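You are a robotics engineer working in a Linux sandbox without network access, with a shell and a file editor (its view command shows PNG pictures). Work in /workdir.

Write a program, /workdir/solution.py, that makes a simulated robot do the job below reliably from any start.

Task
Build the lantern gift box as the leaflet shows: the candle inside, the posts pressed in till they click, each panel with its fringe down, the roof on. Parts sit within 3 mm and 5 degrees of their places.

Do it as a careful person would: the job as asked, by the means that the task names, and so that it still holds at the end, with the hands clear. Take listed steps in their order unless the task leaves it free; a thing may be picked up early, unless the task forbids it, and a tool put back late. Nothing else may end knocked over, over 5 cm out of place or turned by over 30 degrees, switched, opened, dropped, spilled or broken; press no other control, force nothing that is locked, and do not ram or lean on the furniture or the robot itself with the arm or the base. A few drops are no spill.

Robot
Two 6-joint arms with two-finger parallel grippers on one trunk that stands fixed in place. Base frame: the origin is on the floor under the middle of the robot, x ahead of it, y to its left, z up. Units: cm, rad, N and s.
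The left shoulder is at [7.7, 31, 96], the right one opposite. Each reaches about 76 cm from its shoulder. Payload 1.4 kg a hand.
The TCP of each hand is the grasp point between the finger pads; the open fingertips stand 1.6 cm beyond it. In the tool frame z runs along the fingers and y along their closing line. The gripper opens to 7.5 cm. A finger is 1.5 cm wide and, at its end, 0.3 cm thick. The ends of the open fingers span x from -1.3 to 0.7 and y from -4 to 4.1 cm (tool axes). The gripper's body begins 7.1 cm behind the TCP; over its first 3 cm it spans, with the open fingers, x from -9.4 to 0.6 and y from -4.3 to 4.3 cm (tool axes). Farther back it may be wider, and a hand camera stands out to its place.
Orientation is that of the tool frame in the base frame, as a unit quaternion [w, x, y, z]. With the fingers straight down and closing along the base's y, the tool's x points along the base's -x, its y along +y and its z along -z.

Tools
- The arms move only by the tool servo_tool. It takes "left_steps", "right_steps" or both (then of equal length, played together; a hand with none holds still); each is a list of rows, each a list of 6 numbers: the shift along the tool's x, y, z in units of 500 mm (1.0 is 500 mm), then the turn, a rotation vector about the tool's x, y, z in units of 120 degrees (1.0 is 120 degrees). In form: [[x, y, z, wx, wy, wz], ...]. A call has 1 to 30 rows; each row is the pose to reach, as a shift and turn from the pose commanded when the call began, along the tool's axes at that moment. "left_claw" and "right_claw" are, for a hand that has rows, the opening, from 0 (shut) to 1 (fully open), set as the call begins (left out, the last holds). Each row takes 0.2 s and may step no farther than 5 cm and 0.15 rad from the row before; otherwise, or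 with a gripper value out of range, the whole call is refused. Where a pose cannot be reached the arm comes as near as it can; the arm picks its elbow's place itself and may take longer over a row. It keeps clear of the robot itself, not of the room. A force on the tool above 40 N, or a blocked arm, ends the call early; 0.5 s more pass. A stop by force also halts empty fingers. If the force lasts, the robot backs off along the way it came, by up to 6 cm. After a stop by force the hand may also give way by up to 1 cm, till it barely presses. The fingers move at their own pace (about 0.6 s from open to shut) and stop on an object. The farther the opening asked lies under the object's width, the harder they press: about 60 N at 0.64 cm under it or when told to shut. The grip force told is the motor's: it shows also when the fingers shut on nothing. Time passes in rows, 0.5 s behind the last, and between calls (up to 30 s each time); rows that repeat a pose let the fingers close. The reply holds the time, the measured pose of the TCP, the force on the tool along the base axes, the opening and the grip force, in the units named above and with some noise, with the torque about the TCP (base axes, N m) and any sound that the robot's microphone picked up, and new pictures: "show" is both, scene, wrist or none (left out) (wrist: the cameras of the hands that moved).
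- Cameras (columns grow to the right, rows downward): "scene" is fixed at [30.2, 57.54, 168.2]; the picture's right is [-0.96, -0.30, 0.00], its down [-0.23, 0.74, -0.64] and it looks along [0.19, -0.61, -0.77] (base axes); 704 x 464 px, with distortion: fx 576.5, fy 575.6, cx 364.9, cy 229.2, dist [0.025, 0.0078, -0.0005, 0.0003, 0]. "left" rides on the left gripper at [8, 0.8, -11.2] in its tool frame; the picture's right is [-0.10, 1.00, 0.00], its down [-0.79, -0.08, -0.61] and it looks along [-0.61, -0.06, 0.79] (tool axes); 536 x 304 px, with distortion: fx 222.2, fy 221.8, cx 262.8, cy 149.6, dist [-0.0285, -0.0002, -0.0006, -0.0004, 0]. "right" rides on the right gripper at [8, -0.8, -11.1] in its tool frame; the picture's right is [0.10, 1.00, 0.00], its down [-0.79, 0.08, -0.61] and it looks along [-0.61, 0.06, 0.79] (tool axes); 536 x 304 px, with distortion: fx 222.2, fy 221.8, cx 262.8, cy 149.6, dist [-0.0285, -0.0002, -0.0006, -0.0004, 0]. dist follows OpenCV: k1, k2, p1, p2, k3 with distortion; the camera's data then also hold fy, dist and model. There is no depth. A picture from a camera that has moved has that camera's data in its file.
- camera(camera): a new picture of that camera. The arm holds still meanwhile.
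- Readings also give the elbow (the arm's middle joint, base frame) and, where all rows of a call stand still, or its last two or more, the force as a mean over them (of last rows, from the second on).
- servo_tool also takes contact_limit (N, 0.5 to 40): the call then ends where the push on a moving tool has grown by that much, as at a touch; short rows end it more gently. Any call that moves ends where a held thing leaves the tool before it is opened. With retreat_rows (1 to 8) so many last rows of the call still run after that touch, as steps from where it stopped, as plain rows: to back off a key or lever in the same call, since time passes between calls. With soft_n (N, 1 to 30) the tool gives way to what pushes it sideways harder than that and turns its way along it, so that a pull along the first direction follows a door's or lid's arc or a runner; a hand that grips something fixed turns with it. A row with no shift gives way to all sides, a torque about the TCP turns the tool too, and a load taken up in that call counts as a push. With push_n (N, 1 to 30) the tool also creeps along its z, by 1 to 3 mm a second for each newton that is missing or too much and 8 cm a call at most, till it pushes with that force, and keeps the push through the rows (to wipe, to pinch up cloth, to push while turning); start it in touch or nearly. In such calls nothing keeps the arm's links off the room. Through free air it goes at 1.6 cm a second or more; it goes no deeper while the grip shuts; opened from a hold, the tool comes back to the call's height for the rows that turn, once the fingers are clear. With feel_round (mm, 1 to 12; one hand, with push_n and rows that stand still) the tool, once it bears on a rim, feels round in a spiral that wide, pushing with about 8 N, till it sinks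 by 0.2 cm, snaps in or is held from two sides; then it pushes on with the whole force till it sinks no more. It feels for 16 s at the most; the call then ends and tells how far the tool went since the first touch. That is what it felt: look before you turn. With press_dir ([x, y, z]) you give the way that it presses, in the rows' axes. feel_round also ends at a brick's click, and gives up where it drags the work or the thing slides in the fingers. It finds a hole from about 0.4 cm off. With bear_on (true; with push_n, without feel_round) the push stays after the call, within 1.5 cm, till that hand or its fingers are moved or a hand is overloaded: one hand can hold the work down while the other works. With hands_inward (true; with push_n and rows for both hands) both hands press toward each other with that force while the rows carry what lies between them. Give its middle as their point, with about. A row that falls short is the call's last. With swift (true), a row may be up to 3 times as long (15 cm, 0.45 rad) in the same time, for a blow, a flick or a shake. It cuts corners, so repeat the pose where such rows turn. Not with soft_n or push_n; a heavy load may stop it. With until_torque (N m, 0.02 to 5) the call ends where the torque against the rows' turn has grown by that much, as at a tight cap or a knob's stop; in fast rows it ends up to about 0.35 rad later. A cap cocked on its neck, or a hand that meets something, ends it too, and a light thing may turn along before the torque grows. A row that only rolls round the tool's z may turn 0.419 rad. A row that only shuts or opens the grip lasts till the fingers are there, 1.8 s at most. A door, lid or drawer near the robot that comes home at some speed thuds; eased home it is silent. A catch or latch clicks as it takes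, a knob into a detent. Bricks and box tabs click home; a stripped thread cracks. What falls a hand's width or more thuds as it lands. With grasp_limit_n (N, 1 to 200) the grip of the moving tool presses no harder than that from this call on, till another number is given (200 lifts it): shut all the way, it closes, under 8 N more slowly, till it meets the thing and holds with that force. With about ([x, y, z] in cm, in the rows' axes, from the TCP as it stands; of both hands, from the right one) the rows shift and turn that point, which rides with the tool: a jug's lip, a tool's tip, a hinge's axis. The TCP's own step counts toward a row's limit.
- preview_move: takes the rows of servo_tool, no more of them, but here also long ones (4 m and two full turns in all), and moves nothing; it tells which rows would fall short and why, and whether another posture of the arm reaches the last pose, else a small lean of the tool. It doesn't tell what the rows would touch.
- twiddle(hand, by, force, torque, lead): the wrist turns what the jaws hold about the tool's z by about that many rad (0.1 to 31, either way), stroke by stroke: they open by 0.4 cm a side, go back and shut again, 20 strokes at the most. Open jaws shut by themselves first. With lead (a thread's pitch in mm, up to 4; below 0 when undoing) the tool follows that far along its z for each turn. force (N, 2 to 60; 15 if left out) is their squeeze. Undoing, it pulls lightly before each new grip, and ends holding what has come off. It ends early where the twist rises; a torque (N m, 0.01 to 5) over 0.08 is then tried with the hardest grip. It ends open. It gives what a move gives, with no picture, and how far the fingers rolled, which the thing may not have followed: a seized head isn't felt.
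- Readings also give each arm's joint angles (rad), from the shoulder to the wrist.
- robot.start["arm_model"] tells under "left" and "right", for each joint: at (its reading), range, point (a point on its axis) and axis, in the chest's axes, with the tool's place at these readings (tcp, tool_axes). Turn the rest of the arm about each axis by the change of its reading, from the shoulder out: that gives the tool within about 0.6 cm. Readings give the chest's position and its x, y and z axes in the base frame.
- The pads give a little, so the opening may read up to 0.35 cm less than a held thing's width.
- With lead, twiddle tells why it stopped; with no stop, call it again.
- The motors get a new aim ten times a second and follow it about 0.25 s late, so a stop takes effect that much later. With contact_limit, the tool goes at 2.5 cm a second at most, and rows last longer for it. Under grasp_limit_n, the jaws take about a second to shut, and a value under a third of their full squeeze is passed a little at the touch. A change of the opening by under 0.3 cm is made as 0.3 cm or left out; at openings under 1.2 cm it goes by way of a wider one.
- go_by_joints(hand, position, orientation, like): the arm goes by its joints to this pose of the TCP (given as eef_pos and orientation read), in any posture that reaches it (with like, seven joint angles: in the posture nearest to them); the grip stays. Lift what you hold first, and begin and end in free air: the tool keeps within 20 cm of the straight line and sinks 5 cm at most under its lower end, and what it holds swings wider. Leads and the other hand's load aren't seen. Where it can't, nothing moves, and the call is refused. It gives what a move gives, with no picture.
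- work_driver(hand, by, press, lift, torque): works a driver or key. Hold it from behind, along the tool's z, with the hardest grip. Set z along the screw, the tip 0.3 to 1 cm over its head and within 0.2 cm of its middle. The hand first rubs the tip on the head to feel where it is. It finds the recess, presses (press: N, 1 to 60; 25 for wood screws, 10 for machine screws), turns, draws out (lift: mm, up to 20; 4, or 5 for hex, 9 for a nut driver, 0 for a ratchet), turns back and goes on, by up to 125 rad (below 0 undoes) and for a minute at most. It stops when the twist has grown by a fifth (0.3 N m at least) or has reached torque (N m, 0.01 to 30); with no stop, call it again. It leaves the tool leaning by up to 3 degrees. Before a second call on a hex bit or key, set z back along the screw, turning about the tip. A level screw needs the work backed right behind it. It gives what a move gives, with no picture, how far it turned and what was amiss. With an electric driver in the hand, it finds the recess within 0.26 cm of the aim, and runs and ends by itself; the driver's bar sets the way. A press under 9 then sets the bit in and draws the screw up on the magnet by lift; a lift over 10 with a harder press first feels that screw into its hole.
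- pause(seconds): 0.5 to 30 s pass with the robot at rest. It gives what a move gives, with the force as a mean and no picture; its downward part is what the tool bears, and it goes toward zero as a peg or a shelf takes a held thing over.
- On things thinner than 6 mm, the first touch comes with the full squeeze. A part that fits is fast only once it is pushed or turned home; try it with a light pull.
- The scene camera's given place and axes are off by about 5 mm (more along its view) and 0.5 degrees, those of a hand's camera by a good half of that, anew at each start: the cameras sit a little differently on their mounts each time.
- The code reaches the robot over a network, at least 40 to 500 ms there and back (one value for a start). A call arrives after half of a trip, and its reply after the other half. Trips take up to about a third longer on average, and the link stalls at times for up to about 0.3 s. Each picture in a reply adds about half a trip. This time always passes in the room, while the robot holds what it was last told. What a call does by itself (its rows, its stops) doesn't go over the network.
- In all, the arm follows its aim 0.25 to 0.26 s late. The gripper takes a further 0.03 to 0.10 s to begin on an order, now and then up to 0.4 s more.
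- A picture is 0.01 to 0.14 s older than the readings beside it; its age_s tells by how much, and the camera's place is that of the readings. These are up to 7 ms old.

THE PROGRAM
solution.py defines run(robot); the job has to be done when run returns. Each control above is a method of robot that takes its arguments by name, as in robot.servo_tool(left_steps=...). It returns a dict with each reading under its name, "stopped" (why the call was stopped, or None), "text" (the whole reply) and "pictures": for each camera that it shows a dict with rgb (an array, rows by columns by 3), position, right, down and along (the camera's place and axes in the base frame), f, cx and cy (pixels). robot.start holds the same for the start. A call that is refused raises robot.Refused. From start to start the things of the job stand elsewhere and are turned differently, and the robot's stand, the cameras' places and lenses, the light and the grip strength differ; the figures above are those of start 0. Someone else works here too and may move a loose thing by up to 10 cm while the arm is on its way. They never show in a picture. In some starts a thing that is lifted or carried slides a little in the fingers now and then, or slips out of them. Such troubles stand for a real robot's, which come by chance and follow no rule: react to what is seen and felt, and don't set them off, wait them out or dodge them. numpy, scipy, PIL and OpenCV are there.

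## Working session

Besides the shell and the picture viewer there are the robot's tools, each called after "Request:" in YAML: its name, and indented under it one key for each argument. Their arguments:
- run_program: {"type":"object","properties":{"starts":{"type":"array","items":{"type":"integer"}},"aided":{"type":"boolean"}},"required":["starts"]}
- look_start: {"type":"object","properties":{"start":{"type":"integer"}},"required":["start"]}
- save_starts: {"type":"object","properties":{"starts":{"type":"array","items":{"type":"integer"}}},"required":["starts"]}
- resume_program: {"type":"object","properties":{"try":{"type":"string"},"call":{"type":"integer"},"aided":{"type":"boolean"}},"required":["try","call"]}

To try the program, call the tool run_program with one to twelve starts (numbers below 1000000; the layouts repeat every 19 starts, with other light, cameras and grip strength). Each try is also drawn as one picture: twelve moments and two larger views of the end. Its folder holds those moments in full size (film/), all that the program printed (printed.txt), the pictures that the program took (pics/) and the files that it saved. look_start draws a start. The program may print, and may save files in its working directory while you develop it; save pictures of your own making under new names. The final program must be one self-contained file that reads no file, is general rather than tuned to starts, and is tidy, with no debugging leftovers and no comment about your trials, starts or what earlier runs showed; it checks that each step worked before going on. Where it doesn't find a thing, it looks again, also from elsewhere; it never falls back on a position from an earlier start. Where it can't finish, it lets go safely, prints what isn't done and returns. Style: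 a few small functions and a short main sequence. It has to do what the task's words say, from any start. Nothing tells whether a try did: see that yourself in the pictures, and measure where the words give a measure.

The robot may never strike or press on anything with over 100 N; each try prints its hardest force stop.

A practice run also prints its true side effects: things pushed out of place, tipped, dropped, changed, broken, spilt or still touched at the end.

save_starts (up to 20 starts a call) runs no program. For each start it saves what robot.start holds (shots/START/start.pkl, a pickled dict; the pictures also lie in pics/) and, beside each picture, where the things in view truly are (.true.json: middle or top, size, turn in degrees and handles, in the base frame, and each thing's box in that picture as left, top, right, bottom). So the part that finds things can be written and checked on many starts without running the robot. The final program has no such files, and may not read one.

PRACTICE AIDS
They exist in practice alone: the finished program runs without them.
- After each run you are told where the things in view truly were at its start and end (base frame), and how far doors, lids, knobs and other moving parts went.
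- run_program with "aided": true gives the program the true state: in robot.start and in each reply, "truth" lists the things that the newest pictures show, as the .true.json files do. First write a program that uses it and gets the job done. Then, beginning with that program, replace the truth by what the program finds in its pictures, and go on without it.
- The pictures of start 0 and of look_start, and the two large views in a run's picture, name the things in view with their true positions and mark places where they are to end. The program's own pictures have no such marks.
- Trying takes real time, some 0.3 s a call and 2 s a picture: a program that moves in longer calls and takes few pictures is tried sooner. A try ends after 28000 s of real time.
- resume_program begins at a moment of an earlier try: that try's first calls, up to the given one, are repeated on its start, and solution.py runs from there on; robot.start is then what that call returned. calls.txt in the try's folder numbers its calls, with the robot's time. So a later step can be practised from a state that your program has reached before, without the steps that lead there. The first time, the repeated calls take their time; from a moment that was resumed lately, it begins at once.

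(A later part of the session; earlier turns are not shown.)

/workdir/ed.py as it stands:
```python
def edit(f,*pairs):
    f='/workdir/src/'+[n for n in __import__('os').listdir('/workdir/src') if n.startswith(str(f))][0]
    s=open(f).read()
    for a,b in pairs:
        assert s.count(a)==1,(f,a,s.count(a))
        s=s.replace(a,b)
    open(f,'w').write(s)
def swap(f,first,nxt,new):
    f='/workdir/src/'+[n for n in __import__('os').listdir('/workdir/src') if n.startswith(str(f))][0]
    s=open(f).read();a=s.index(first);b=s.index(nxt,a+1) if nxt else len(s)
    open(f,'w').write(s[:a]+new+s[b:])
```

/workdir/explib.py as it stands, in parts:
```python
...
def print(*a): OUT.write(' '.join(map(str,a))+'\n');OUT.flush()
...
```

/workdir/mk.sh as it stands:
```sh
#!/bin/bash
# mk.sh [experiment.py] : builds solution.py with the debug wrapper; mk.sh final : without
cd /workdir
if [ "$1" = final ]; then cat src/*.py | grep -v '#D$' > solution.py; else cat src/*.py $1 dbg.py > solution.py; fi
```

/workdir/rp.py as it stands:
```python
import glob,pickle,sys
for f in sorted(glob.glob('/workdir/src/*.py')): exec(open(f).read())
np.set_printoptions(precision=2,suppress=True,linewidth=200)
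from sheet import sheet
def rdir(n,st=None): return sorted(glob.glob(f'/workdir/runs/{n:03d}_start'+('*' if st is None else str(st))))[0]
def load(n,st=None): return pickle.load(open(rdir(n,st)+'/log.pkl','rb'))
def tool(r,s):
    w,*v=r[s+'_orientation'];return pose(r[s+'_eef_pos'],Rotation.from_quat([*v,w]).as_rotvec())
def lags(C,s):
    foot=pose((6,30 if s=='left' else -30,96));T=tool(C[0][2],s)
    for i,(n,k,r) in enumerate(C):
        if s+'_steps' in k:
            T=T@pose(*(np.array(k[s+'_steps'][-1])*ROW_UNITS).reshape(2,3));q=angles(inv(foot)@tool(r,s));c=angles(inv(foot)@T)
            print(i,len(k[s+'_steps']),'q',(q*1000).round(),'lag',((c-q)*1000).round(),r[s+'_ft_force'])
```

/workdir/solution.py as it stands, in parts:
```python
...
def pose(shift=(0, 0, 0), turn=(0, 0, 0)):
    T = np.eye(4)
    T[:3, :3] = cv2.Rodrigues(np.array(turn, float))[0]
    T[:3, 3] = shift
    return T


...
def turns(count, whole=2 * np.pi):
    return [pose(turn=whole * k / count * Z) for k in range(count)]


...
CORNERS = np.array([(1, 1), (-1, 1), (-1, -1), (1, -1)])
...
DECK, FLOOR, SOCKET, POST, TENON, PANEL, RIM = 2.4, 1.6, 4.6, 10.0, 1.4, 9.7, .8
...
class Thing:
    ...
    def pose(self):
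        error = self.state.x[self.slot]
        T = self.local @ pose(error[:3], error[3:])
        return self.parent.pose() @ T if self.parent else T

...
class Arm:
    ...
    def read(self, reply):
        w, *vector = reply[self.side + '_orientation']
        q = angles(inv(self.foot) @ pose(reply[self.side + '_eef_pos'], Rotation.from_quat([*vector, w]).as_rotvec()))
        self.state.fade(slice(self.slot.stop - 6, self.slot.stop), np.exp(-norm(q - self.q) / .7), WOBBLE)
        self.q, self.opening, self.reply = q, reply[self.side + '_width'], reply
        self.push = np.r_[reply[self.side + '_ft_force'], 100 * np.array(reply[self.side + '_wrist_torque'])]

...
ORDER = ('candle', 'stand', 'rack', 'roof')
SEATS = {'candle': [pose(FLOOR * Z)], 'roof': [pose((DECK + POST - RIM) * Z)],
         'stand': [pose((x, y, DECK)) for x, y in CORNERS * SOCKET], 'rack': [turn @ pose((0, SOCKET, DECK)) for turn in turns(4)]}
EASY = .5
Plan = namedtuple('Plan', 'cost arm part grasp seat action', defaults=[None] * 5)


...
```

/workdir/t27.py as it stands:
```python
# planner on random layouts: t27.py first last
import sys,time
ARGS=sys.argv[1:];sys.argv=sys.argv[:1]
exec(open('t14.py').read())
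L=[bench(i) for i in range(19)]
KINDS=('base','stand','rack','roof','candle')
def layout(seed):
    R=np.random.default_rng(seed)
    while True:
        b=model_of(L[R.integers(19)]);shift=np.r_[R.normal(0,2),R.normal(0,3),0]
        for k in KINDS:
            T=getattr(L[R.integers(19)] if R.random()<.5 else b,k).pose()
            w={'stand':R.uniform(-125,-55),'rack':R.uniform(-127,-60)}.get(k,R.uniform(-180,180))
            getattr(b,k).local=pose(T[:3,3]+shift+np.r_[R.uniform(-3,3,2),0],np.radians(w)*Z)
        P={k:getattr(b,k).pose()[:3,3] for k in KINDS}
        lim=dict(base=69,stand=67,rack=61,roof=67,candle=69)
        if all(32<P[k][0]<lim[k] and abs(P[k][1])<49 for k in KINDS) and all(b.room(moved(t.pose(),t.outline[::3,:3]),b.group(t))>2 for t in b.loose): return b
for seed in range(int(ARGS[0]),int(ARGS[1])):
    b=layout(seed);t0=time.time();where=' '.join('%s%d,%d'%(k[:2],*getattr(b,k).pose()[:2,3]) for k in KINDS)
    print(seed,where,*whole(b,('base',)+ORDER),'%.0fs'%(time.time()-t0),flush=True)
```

```bash
cd /workdir && ./mk.sh final && grep -nE 'say\(|#D|tell_plan|open\(|pickle|truth|import ' solution.py; wc -l solution.py; awk 'length>130' solution.py | wc -l; grep -nE ' +$' solution.py | head; python3 - <<'EOF'
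import ast,collections,re
src=open('/workdir/solution.py').read();t=ast.parse(src)
names=collections.Counter(re.findall(r'[A-Za-z_]\w*',src))
for n in ast.walk(t):
    if isinstance(n,(ast.FunctionDef,ast.ClassDef)):
        if names[n.name]<2: print('unused',n.name)
        if isinstance(n,ast.FunctionDef) and n.end_lineno-n.lineno>25: print('long',n.name,n.end_lineno-n.lineno+1)
    if isinstance(n,ast.Name) and isinstance(n.ctx,ast.Store) and names[n.id]<2: print('unused',n.id)
    if isinstance(n,ast.Attribute) and isinstance(n.ctx,ast.Store) and names[n.attr]<2: print('unused attr',n.attr)
EOF
python3 mock.py 7 2>&1 | tail -3
```

```text
10:from collections import namedtuple
11:from contextlib import suppress
12:from copy import deepcopy
13:from functools import lru_cache
14:from itertools import product
16:import cv2
17:import numpy as np
18:from numpy.linalg import inv, norm
19:from scipy.spatial import ConvexHull
20:from scipy.spatial.transform import Rotation
1306 solution.py
1
long fit 29
long take 30
unused run
The lantern is built.
7 [] installed 10 calls 270
```

```bash
cd /workdir && awk 'length>126 {print NR": "length": "$0}' solution.py
```

```text
882: 131:          'stand': [pose((x, y, DECK)) for x, y in CORNERS * SOCKET], 'rack': [turn @ pose((0, SOCKET, DECK)) for turn in turns(4)]}
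```

```bash
cd /workdir && python3 - <<'EOF'
from ed import *
edit(6,("""SEATS = {'candle': [pose(FLOOR * Z)], 'roof': [pose((DECK + POST - RIM) * Z)],
         'stand': [pose((x, y, DECK)) for x, y in CORNERS * SOCKET], 'rack': [turn @ pose((0, SOCKET, DECK)) for turn in turns(4)]}
""","""SEATS = {'candle': [pose(FLOOR * Z)],
         'stand': [pose((x, y, DECK)) for x, y in CORNERS * SOCKET],
         'rack': [turn @ pose((0, SOCKET, DECK)) for turn in turns(4)],
         'roof': [pose((DECK + POST - RIM) * Z)]}
"""))
EOF
./mk.sh final && python3 mock.py 2 2>&1 | tail -2 && cp -r src src_042 && cp solution.py final_042.py && md5sum solution.py
```

```text
The lantern is built.
2 [] installed 10 calls 274
2024fcd57c38d46fb91b25fb56406999  solution.py
```

Request:
run_program:
  starts: [1900,1901,1902,1903,1904,1905,1906,1907,1908,1909]

```text
start 1900: the program ran to its end; ended at 896 s after 366 calls; force stops 0; side effects: none; picture: runs/042_start1900/film.png
truly, at the start (base frame, cm): lantern base middle [44.3, 1.0, 75.2], turned -176.0 degrees; battery candle middle [67.0, 26.8, 76.8], turned -160.0 degrees; lantern panel middle [46.0, 23.7, 79.6], turned -121.0 degrees; lantern panel middle [49.2, 21.8, 79.6], turned -121.0 degrees; lantern panel middle [52.3, 19.8, 79.6], turned -121.0 degrees; lantern panel middle [55.5, 17.9, 79.6], turned -121.0 degrees; lantern roof middle [55.3, -38.9, 77.5], turned 16.0 degrees; lantern post middle [48.0, -12.9, 80.5], turned -98.0 degrees; lantern post middle [53.5, -13.7, 80.5], turned -98.0 degrees; lantern post middle [47.2, -18.5, 80.5], turned -98.0 degrees; lantern post middle [52.7, -19.3, 80.5], turned -98.0 degrees; yellow gift soap middle [49.0, 71.5, 75.6], turned 0.0 degrees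; panel rack middle [50.8, 20.8, 75.2], turned -121.0 degrees
truly, at the end (base frame, cm): lantern base middle [35.5, -0.4, 75.2], turned 180.0 degrees; battery candle middle [35.5, -0.4, 78.5], turned 58.0 degrees; lantern panel middle [40.2, -0.5, 81.2], turned 90.0 degrees; lantern panel middle [35.5, 4.2, 81.2], turned 180.0 degrees; lantern panel middle [31.0, -0.4, 81.2], turned 90.0 degrees; lantern panel middle [35.5, -5.0, 81.2], turned -180.0 degrees; lantern roof middle [35.6, -0.4, 89.1], turned 90.0 degrees; lantern post middle [40.1, -5.0, 80.7], turned 180.0 degrees; lantern post middle [30.9, -5.0, 80.7], turned 0.0 degrees; lantern post middle [30.9, 4.2, 80.7], turned -1.0 degrees; lantern post middle [40.1, 4.2, 80.7], turned 0.0 degrees
The panel missed its seat.
The panel missed its seat.
The lantern is built.

start 1901: the program ran to its end; ended at 775 s after 370 calls; force stops 0; side effects: none; picture: runs/042_start1901/film.png
truly, at the start (base frame, cm): lantern base middle [47.3, 4.0, 75.2], turned -139.0 degrees; battery candle middle [33.2, 13.7, 76.8], turned 5.0 degrees; lantern panel middle [49.0, 25.6, 79.6], turned -111.0 degrees; lantern panel middle [52.4, 24.3, 79.6], turned -111.0 degrees; lantern panel middle [55.9, 22.9, 79.6], turned -111.0 degrees; lantern panel middle [59.3, 21.6, 79.6], turned -111.0 degrees; lantern roof middle [48.3, -41.7, 77.5], turned -37.0 degrees; lantern post middle [48.2, -15.8, 80.5], turned -113.0 degrees; lantern post middle [53.4, -18.0, 80.5], turned -113.0 degrees; lantern post middle [46.1, -21.0, 80.5], turned -113.0 degrees; lantern post middle [51.2, -23.2, 80.5], turned -113.0 degrees; yellow gift soap middle [39.0, 71.5, 75.6], turned 0.0 degrees; post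 stand middle [49.7, -19.5, 75.1], turned -113.0 degrees; panel rack middle [54.2, 23.6, 75.2], turned -111.0 degrees
truly, at the end (base frame, cm): lantern base middle [36.5, 0.8, 75.2], turned -180.0 degrees; battery candle middle [36.6, 0.7, 78.5], turned 21.0 degrees; lantern panel middle [36.5, -3.9, 81.2], turned -180.0 degrees; lantern panel middle [41.1, 0.7, 81.2], turned 90.0 degrees; lantern panel middle [36.5, 5.4, 81.2], turned -180.0 degrees; lantern panel middle [31.9, 0.8, 81.2], turned 90.0 degrees; lantern roof middle [36.5, 0.7, 89.1], turned 0.0 degrees; lantern post middle [41.1, -3.8, 80.7], turned 180.0 degrees; lantern post middle [31.9, 5.4, 80.7], turned 0.0 degrees; lantern post middle [31.9, -3.8, 80.7], turned 0.0 degrees; lantern post middle [41.1, 5.4, 80.7], turned -90.0 degrees; yellow gift soap middle [39.0, 71.5, 75.6], turned 0.0 degrees; red gift tray right inner wall middle [37.0, 81.7, 74.1], turned to 0.0 degrees (shut 90.0, open 0.0); red gift tray right front ear middle [27.4, 87.0, 74.1], turned to 0.0 degrees (shut 90.0, open 0.0); red gift tray right wall top middle [37.0, 84.5, 74.1], turned to 0.0 degrees (shut 90.0, open 0.0)
truly, parts that move: red gift tray right inner wall turns from 90 (shut) to 0 (open) degrees: 0 at the start, 0 to 0 on the way, 0 at the end; red gift tray right front ear turns from 90 (shut) to 0 (open) degrees: 0 at the start, 0 to 0 on the way, 0 at the end; red gift tray right wall top turns from 90 (shut) to 0 (open) degrees: 0 at the start, 0 to 0 on the way, 0 at the end
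Trouble: the candle has moved.
The panel missed its seat.
The panel missed its seat.
The panel missed its seat.
The lantern is built.

start 1902: the program ran to its end; ended at 709 s after 321 calls; force stops 0; side effects: none; picture: runs/042_start1902/film.png
truly, at the start (base frame, cm): lantern base middle [52.3, -7.2, 75.2], turned -86.0 degrees; battery candle middle [43.7, 11.1, 76.8], turned -104.0 degrees; lantern panel middle [52.1, 11.5, 79.6], turned -79.0 degrees; lantern panel middle [55.7, 12.2, 79.6], turned -79.0 degrees; lantern panel middle [59.3, 12.9, 79.6], turned -79.0 degrees; lantern panel middle [63.0, 13.6, 79.6], turned -79.0 degrees; lantern roof middle [55.7, -43.5, 77.5], turned -15.0 degrees; lantern post middle [38.8, -23.8, 80.5], turned -73.0 degrees; lantern post middle [44.1, -22.2, 80.5], turned -73.0 degrees; lantern post middle [40.4, -29.2, 80.5], turned -73.0 degrees; lantern post middle [45.7, -27.6, 80.5], turned -73.0 degrees; yellow gift soap middle [39.0, 61.5, 75.6], turned 0.0 degrees; post stand middle [42.2, -25.7, 75.1], turned -73.0 degrees; red gift tray right inner wall middle [37.0, 71.7, 74.1], turned to 0.0 degrees (shut 90.0, open 0.0); red gift tray right wall top middle [37.0, 74.5, 74.1], turned to 0.0 degrees (shut 90.0, open 0.0); red gift tray right front ear middle [27.4, 77.0, 74.1], turned to 0.0 degrees (shut 90.0, open 0.0)
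truly, at the end (base frame, cm): lantern base middle [33.4, -5.8, 75.2], turned 1.0 degrees; battery candle middle [33.5, -5.8, 78.5], turned -131.0 degrees; lantern panel middle [33.3, -1.2, 81.2], turned 1.0 degrees; lantern panel middle [28.8, -5.9, 81.2], turned -90.0 degrees; lantern panel middle [33.4, -10.5, 81.2], turned 1.0 degrees; lantern panel middle [38.0, -5.8, 81.2], turned -89.0 degrees; lantern roof middle [33.4, -5.8, 89.1], turned 1.0 degrees; lantern post middle [28.7, -1.3, 80.7], turned 1.0 degrees; lantern post middle [37.9, -1.2, 80.7], turned 0.0 degrees; lantern post middle [28.8, -10.5, 80.7], turned 1.0 degrees; lantern post middle [38.0, -10.4, 80.7], turned -90.0 degrees; yellow gift soap middle [39.0, 61.5, 75.6], turned 0.0 degrees; red gift tray right inner wall middle [37.0, 71.7, 74.1], turned to 0.0 degrees (shut 90.0, open 0.0); red gift tray right front ear middle [27.4, 77.0, 74.1], turned to 0.0 degrees (shut 90.0, open 0.0); red gift tray right wall top middle [37.0, 74.5, 74.1], turned to 0.0 degrees (shut 90.0, open 0.0); red gift tray right outer wall middle [37.0, 77.3, 74.1], turned to 0.0 degrees (shut 90.0, open 0.0)
truly, parts that move: red gift tray right inner wall turns from 90 (shut) to 0 (open) degrees: 0 at the start, 0 to 0 on the way, 0 at the end; red gift tray right wall top turns from 90 (shut) to 0 (open) degrees: 0 at the start, 0 to 0 on the way, 0 at the end; red gift tray right front ear turns from 90 (shut) to 0 (open) degrees: 0 at the start, 0 to 0 on the way, 0 at the end; red gift tray right outer wall turns from 90 (shut) to 0 (open) degrees: 0 at the start, 0 to 0 on the way, 0 at the end
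The panel missed its seat.
The lantern is built.

start 1903: the program ran to its end; ended at 658 s after 308 calls; force stops 0; side effects: none; picture: runs/042_start1903/film.png
truly, at the start (base frame, cm): lantern base middle [48.5, 5.6, 75.2], turned -27.0 degrees; battery candle middle [46.8, 43.7, 76.8], turned 23.0 degrees; lantern panel middle [54.4, 26.7, 79.6], turned -109.0 degrees; lantern panel middle [57.9, 25.5, 79.6], turned -109.0 degrees; lantern panel middle [61.4, 24.3, 79.6], turned -109.0 degrees; lantern panel middle [65.0, 23.2, 79.6], turned -109.0 degrees; lantern roof middle [57.0, -40.3, 77.5], turned 70.0 degrees; lantern post middle [48.9, -16.2, 80.5], turned -76.0 degrees; lantern post middle [54.3, -14.8, 80.5], turned -76.0 degrees; lantern post middle [50.2, -21.6, 80.5], turned -76.0 degrees; lantern post middle [55.6, -20.3, 80.5], turned -76.0 degrees; yellow gift soap middle [49.0, 71.5, 75.6], turned 0.0 degrees; panel rack middle [59.7, 24.9, 75.2], turned -109.0 degrees
truly, at the end (base frame, cm): lantern base middle [36.3, 0.9, 75.2], turned 0.0 degrees; battery candle middle [36.2, 0.8, 78.5], turned -89.0 degrees; lantern panel middle [40.8, 0.9, 81.2], turned 89.0 degrees; lantern panel middle [36.3, 5.5, 81.2], turned 180.0 degrees; lantern panel middle [31.7, 0.9, 81.2], turned 89.0 degrees; lantern panel middle [36.2, -3.8, 81.2], turned 180.0 degrees; lantern roof middle [36.3, 0.9, 89.1], turned 90.0 degrees; lantern post middle [31.6, -3.7, 80.7], turned -1.0 degrees; lantern post middle [31.7, 5.5, 80.7], turned -1.0 degrees; lantern post middle [40.8, -3.8, 80.7], turned -90.0 degrees; lantern post middle [40.9, 5.4, 80.7], turned -1.0 degrees; yellow gift soap middle [49.0, 71.5, 75.6],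 turned 0.0 degrees
truly, parts that move: red gift tray right inner wall turns from 90 (shut) to 0 (open) degrees: 0 at the start, 0 to 0 on the way, 0 at the end; red gift tray right wall top turns from 90 (shut) to 0 (open) degrees: 0 at the start, 0 to 0 on the way, 0 at the end; red gift tray right outer wall turns from 90 (shut) to 0 (open) degrees: 0 at the start, 0 to 0 on the way, 0 at the end
The lantern is built.

start 1904: the program ran to its end; ended at 663 s after 311 calls; force stops 0; side effects: none; picture: runs/042_start1904/film.png
truly, at the start (base frame, cm): lantern base middle [53.3, 7.0, 75.2], turned -91.0 degrees; battery candle middle [45.0, 33.2, 76.8], turned -163.0 degrees; lantern panel middle [35.6, 21.9, 79.6], turned -80.0 degrees; lantern panel middle [39.2, 22.6, 79.6], turned -80.0 degrees; lantern panel middle [42.8, 23.2, 79.6], turned -80.0 degrees; lantern panel middle [46.5, 23.9, 79.6], turned -80.0 degrees; lantern roof middle [54.3, -31.2, 77.5], turned -178.0 degrees; lantern post middle [48.8, -5.8, 80.5], turned -115.0 degrees; lantern post middle [53.9, -8.2, 80.5], turned -115.0 degrees; lantern post middle [46.4, -10.9, 80.5], turned -115.0 degrees; lantern post middle [51.5, -13.2, 80.5], turned -115.0 degrees; panel rack middle [41.0, 22.9, 75.2], turned -80.0 degrees; yellow gift soap middle [39.0, 76.5, 75.6], turned 0.0 degrees
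truly, at the end (base frame, cm): lantern base middle [35.6, 0.6, 75.2], turned -90.0 degrees; battery candle middle [35.6, 0.6, 78.5], turned 118.0 degrees; lantern panel middle [35.6, 5.2, 81.2], turned 0.0 degrees; lantern panel middle [31.0, 0.6, 81.2], turned -90.0 degrees; lantern panel middle [35.5, -4.0, 81.2], turned 0.0 degrees; lantern panel middle [40.2, 0.5, 81.2], turned -90.0 degrees; lantern roof middle [35.6, 0.6, 89.1], turned -90.0 degrees; lantern post middle [40.2, -4.0, 80.7], turned -90.0 degrees; lantern post middle [31.0, -4.0, 80.7], turned -90.0 degrees; lantern post middle [31.0, 5.2, 80.7], turned -91.0 degrees; lantern post middle [40.2, 5.2, 80.7], turned -1.0 degrees; yellow gift soap middle [39.0, 76.5, 75.6], turned 0.0 degrees; panel rack middle [40.6, 22.8, 75.2], turned -79.0 degrees; red gift tray right inner wall middle [37.0, 86.7, 74.1], turned to 0.0 degrees (shut 90.0, open 0.0)
truly, parts that move: red gift tray right inner wall turns from 90 (shut) to 0 (open) degrees: 0 at the start, 0 to 0 on the way, 0 at the end
The panel missed its seat.
Trouble: the roof has moved.
The lantern is built.

start 1905: the program ran to its end; ended at 718 s after 312 calls; force stops 0; side effects: none; picture: runs/042_start1905/film.png
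truly, at the start (base frame, cm): lantern base middle [62.2, 24.2, 75.2], turned -20.0 degrees; battery candle middle [61.4, 47.9, 76.8], turned -128.0 degrees; lantern panel middle [38.4, 43.7, 79.6], turned -108.0 degrees; lantern panel middle [41.9, 42.5, 79.6], turned -108.0 degrees; lantern panel middle [45.4, 41.4, 79.6], turned -108.0 degrees; lantern panel middle [49.0, 40.2, 79.6], turned -108.0 degrees; lantern roof middle [48.1, -13.7, 77.5], turned -105.0 degrees; lantern post middle [34.9, 18.5, 80.5], turned -93.0 degrees; lantern post middle [40.5, 18.2, 80.5], turned -93.0 degrees; lantern post middle [34.7, 12.9, 80.5], turned -93.0 degrees; lantern post middle [40.3, 12.7, 80.5], turned -93.0 degrees; post stand middle [37.6, 15.6, 75.1], turned -93.0 degrees; panel rack middle [43.7, 41.9, 75.2], turned -108.0 degrees
truly, at the end (base frame, cm): lantern base middle [33.1, -0.3, 75.2], turned -90.0 degrees; battery candle middle [33.2, -0.4, 78.5], turned -119.0 degrees; lantern panel middle [37.7, -0.4, 81.2], turned 90.0 degrees; lantern panel middle [33.1, 4.3, 81.2], turned -180.0 degrees; lantern panel middle [28.5, -0.3, 81.2], turned 90.0 degrees; lantern panel middle [33.2, -5.0, 81.2], turned 180.0 degrees; lantern roof middle [33.1, -0.4, 89.1], turned -90.0 degrees; lantern post middle [28.5, 4.3, 80.7], turned -180.0 degrees; lantern post middle [37.7, -4.9, 80.7], turned -180.0 degrees; lantern post middle [37.7, 4.3, 80.7], turned 0.0 degrees; lantern post middle [28.5, -4.9, 80.7], turned -180.0 degrees; panel rack middle [43.4, 42.0, 75.2], turned -108.0 degrees
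The panel missed its seat.
The lantern is built.

start 1906: the program ran to its end; ended at 631 s after 307 calls; force stops 0; side effects: none; picture: runs/042_start1906/film.png
truly, at the start (base frame, cm): lantern base middle [45.1, 3.5, 75.2], turned 140.0 degrees; battery candle middle [48.6, 32.2, 76.8], turned 41.0 degrees; lantern panel middle [41.9, 19.9, 79.6], turned -87.0 degrees; lantern panel middle [45.6, 20.1, 79.6], turned -87.0 degrees; lantern panel middle [49.3, 20.3, 79.6], turned -87.0 degrees; lantern panel middle [53.0, 20.5, 79.6], turned -87.0 degrees; lantern roof middle [43.9, -30.1, 77.5], turned 76.0 degrees; lantern post middle [46.5, -11.9, 80.5], turned -83.0 degrees; lantern post middle [52.0, -11.3, 80.5], turned -83.0 degrees; lantern post middle [47.1, -17.5, 80.5], turned -83.0 degrees; lantern post middle [52.7, -16.8, 80.5], turned -83.0 degrees; yellow gift soap middle [39.0, 71.5, 75.6], turned 0.0 degrees; panel rack middle [47.5, 20.2, 75.2], turned -87.0 degrees; red gift tray right inner wall middle [37.0, 81.7, 74.1], turned to 0.0 degrees (shut 90.0, open 0.0)
truly, at the end (base frame, cm): lantern base middle [36.1, -0.1, 75.2], turned 179.0 degrees; battery candle middle [36.1, -0.1, 78.5], turned 50.0 degrees; lantern panel middle [36.1, 4.5, 81.2], turned -1.0 degrees; lantern panel middle [31.5, 0.0, 81.2], turned -91.0 degrees; lantern panel middle [36.0, -4.7, 81.2], turned -1.0 degrees; lantern panel middle [40.7, -0.1, 81.2], turned -91.0 degrees; lantern roof middle [36.2, -0.1, 89.1], turned 89.0 degrees; lantern post middle [40.6, -4.7, 80.7], turned 180.0 degrees; lantern post middle [31.5, 4.6, 80.7], turned 0.0 degrees; lantern post middle [31.4, -4.6, 80.7], turned -1.0 degrees; lantern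 post middle [40.7, 4.5, 80.7], turned 0.0 degrees; yellow gift soap middle [39.0, 71.5, 75.6], turned 0.0 degrees; red gift tray right inner wall middle [37.0, 81.7, 74.1], turned to 0.0 degrees (shut 90.0, open 0.0); red gift tray right front ear middle [27.4, 87.0, 74.1], turned to 0.0 degrees (shut 90.0, open 0.0); red gift tray right wall top middle [37.0, 84.5, 74.1], turned to 0.0 degrees (shut 90.0, open 0.0)
truly, parts that move: red gift tray right inner wall turns from 90 (shut) to 0 (open) degrees: 0 at the start, 0 to 0 on the way, 0 at the end; red gift tray right front ear turns from 90 (shut) to 0 (open) degrees: 0 at the start, 0 to 0 on the way, 0 at the end; red gift tray right wall top turns from 90 (shut) to 0 (open) degrees: 0 at the start, 0 to 0 on the way, 0 at the end
Trouble: the base has moved.
The lantern is built.

start 1907: the program ran to its end; ended at 712 s after 340 calls; force stops 0; side effects: none; picture: runs/042_start1907/film.png
truly, at the start (base frame, cm): lantern base middle [36.3, 10.5, 75.2], turned 78.0 degrees; battery candle middle [56.8, 19.4, 76.8], turned 104.0 degrees; lantern panel middle [38.2, 25.4, 79.6], turned -82.0 degrees; lantern panel middle [41.9, 25.9, 79.6], turned -82.0 degrees; lantern panel middle [45.6, 26.4, 79.6], turned -82.0 degrees; lantern panel middle [49.2, 27.0, 79.6], turned -82.0 degrees; lantern roof middle [46.0, -20.6, 77.5], turned 124.0 degrees; lantern post middle [48.9, 1.5, 80.5], turned -70.0 degrees; lantern post middle [54.1, 3.4, 80.5], turned -70.0 degrees; lantern post middle [50.8, -3.7, 80.5], turned -70.0 degrees; lantern post middle [56.0, -1.9, 80.5], turned -70.0 degrees; post stand middle [52.5, -0.2, 75.1], turned -70.0 degrees; panel rack middle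 [43.7, 26.2, 75.2], turned -82.0 degrees; yellow gift soap middle [39.0, 81.5, 75.6], turned 0.0 degrees
truly, at the end (base frame, cm): lantern base middle [34.9, 1.9, 75.2], turned 90.0 degrees; battery candle middle [34.8, 1.9, 78.5], turned 84.0 degrees; lantern panel middle [34.8, 6.5, 81.2], turned 1.0 degrees; lantern panel middle [30.3, 1.8, 81.2], turned -90.0 degrees; lantern panel middle [34.9, -2.7, 81.2], turned 0.0 degrees; lantern panel middle [39.5, 1.9, 81.2], turned -89.0 degrees; lantern roof middle [34.9, 1.9, 89.1], turned -179.0 degrees; lantern post middle [30.2, 6.5, 80.7], turned -88.0 degrees; lantern post middle [30.3, -2.7, 80.7], turned -179.0 degrees; lantern post middle [39.5, -2.7, 80.7], turned -89.0 degrees; lantern post middle [39.4, 6.5, 80.7], turned -89.0 degrees; panel rack middle [43.5, 26.1, 75.2], turned -82.0 degrees
The panel missed its seat.
The lantern is built.

start 1908: the program ran to its end; ended at 622 s after 299 calls; force stops 0; side effects: none; picture: runs/042_start1908/film.png
truly, at the start (base frame, cm): lantern base middle [44.2, 1.3, 75.2], turned -114.0 degrees; battery candle middle [51.0, 45.1, 76.8], turned 46.0 degrees; lantern panel middle [41.8, 23.4, 79.6], turned -125.0 degrees; lantern panel middle [44.8, 21.3, 79.6], turned -125.0 degrees; lantern panel middle [47.9, 19.1, 79.6], turned -125.0 degrees; lantern panel middle [50.9, 17.0, 79.6], turned -125.0 degrees; lantern roof middle [45.3, -32.1, 77.5], turned 0.0 degrees; lantern post middle [50.4, -12.5, 80.5], turned -87.0 degrees; lantern post middle [56.0, -12.2, 80.5], turned -87.0 degrees; lantern post middle [50.7, -18.1, 80.5], turned -87.0 degrees; lantern post middle [56.3, -17.8, 80.5], turned -87.0 degrees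; post stand middle [53.3, -15.2, 75.1], turned -87.0 degrees; yellow gift soap middle [39.0, 71.5, 75.6], turned 0.0 degrees; panel rack middle [46.3, 20.2, 75.2], turned -125.0 degrees
truly, at the end (base frame, cm): lantern base middle [36.4, -0.3, 75.2], turned -89.0 degrees; battery candle middle [36.4, -0.3, 78.5], turned 22.0 degrees; lantern panel middle [36.3, 4.3, 81.2], turned -179.0 degrees; lantern panel middle [31.8, -0.3, 81.2], turned 90.0 degrees; lantern panel middle [36.4, -4.9, 81.2], turned -180.0 degrees; lantern panel middle [41.0, -0.3, 81.2], turned 91.0 degrees; lantern roof middle [36.4, -0.3, 89.1], turned 91.0 degrees; lantern post middle [40.9, 4.4, 80.7], turned -179.0 degrees; lantern post middle [31.8, -4.9, 80.7], turned 1.0 degrees; lantern post middle [41.0, -4.8, 80.7], turned -90.0 degrees; lantern post middle [31.7, 4.3, 80.7], turned 0.0 degrees
truly, parts that move: red gift tray right inner wall turns from 90 (shut) to 0 (open) degrees: 0 at the start, 0 to 0 on the way, 0 at the end; red gift tray right front ear turns from 90 (shut) to 0 (open) degrees: 0 at the start, 0 to 0 on the way, 0 at the end; red gift tray right wall top turns from 90 (shut) to 0 (open) degrees: 0 at the start, 0 to 0 on the way, 0 at the end
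The lantern is built.

start 1909: the program ran to its end; ended at 569 s after 282 calls; force stops 0; side effects: none; picture: runs/042_start1909/film.png
truly, at the start (base frame, cm): lantern base middle [63.8, 5.4, 75.2], turned -92.0 degrees; battery candle middle [52.0, -4.0, 76.8], turned 85.0 degrees; lantern panel middle [38.8, 17.8, 79.6], turned -102.0 degrees; lantern panel middle [42.5, 17.0, 79.6], turned -102.0 degrees; lantern panel middle [46.1, 16.2, 79.6], turned -102.0 degrees; lantern panel middle [49.7, 15.5, 79.6], turned -102.0 degrees; lantern roof middle [57.1, -39.7, 77.5], turned 73.0 degrees; lantern post middle [49.8, -16.4, 80.5], turned -104.0 degrees; lantern post middle [55.3, -17.8, 80.5], turned -104.0 degrees; lantern post middle [48.4, -21.8, 80.5], turned -104.0 degrees; lantern post middle [53.9, -23.2, 80.5], turned -104.0 degrees; yellow gift soap middle [44.0, 66.5, 75.6], turned 0.0 degrees; panel rack middle [44.3, 16.6, 75.2], turned -102.0 degrees; red gift tray right inner wall middle [42.0, 76.7, 74.1], turned to 0.0 degrees (shut 90.0, open 0.0); red gift tray right front ear middle [32.4, 82.0, 74.1], turned to 0.0 degrees (shut 90.0, open 0.0); red gift tray right wall top middle [42.0, 79.5, 74.1], turned to 0.0 degrees (shut 90.0, open 0.0)
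truly, at the end (base frame, cm): lantern base middle [35.9, -0.5, 75.2], turned 180.0 degrees; battery candle middle [35.9, -0.6, 78.5], turned 66.0 degrees; lantern panel middle [40.5, -0.6, 81.2], turned -90.0 degrees; lantern panel middle [35.8, 4.1, 81.2], turned 0.0 degrees; lantern panel middle [31.2, -0.4, 81.2], turned -90.0 degrees; lantern panel middle [35.8, -5.1, 81.2], turned 0.0 degrees; lantern roof middle [35.9, -0.6, 89.1], turned 90.0 degrees; lantern post middle [40.5, 4.1, 80.7], turned 180.0 degrees; lantern post middle [31.2, -5.0, 80.7], turned 0.0 degrees; lantern post middle [40.4, -5.1, 80.7], turned -90.0 degrees; lantern post middle [31.3, 4.1, 80.7], turned 0.0 degrees; yellow gift soap middle [44.0, 66.5, 75.6], turned 0.0 degrees; red gift tray right front ear middle [32.4, 82.0, 74.1], turned to 0.0 degrees (shut 90.0, open 0.0); red gift tray right inner wall middle [42.0, 76.7, 74.1], turned to 0.0 degrees (shut 90.0, open 0.0); red gift tray right outer wall middle [42.0, 82.3, 74.1], turned to 0.0 degrees (shut 90.0, open 0.0)
truly, parts that move: red gift tray right inner wall turns from 90 (shut) to 0 (open) degrees: 0 at the start, 0 to 0 on the way, 0 at the end; red gift tray right front ear turns from 90 (shut) to 0 (open) degrees: 0 at the start, 0 to 0 on the way, 0 at the end; red gift tray right wall top turns from 90 (shut) to 0 (open) degrees: 0 at the start, 0 to 0 on the way, 0 at the end; red gift tray right outer wall turns from 90 (shut) to 0 (open) degrees: 0 at the start, 0 to 0 on the way, 0 at the end
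The candle missed its seat.
The lantern is built.
```

```bash
cd /workdir; ls runs/042_start1900 runs/042_start1900/film; ls runs/042_start1900/pics | tail -12
```

```text
runs/042_start1900:
calls.txt
film
film.png
pics
printed.txt
solution.py

runs/042_start1900/film:
00_0s.png
01_37s.png
02_68s.png
03_115s.png
04_168s.png
05_215s.png
06_301s.png
07_377s.png
08_521s.png
09_715s.png
10_793s.png
11_896s.png
400_right.json
400_right.png
403_right.json
403_right.png
405_right.json
405_right.png
409_right.json
409_right.png
413_right.json
413_right.png
416_right.json
416_right.png
```

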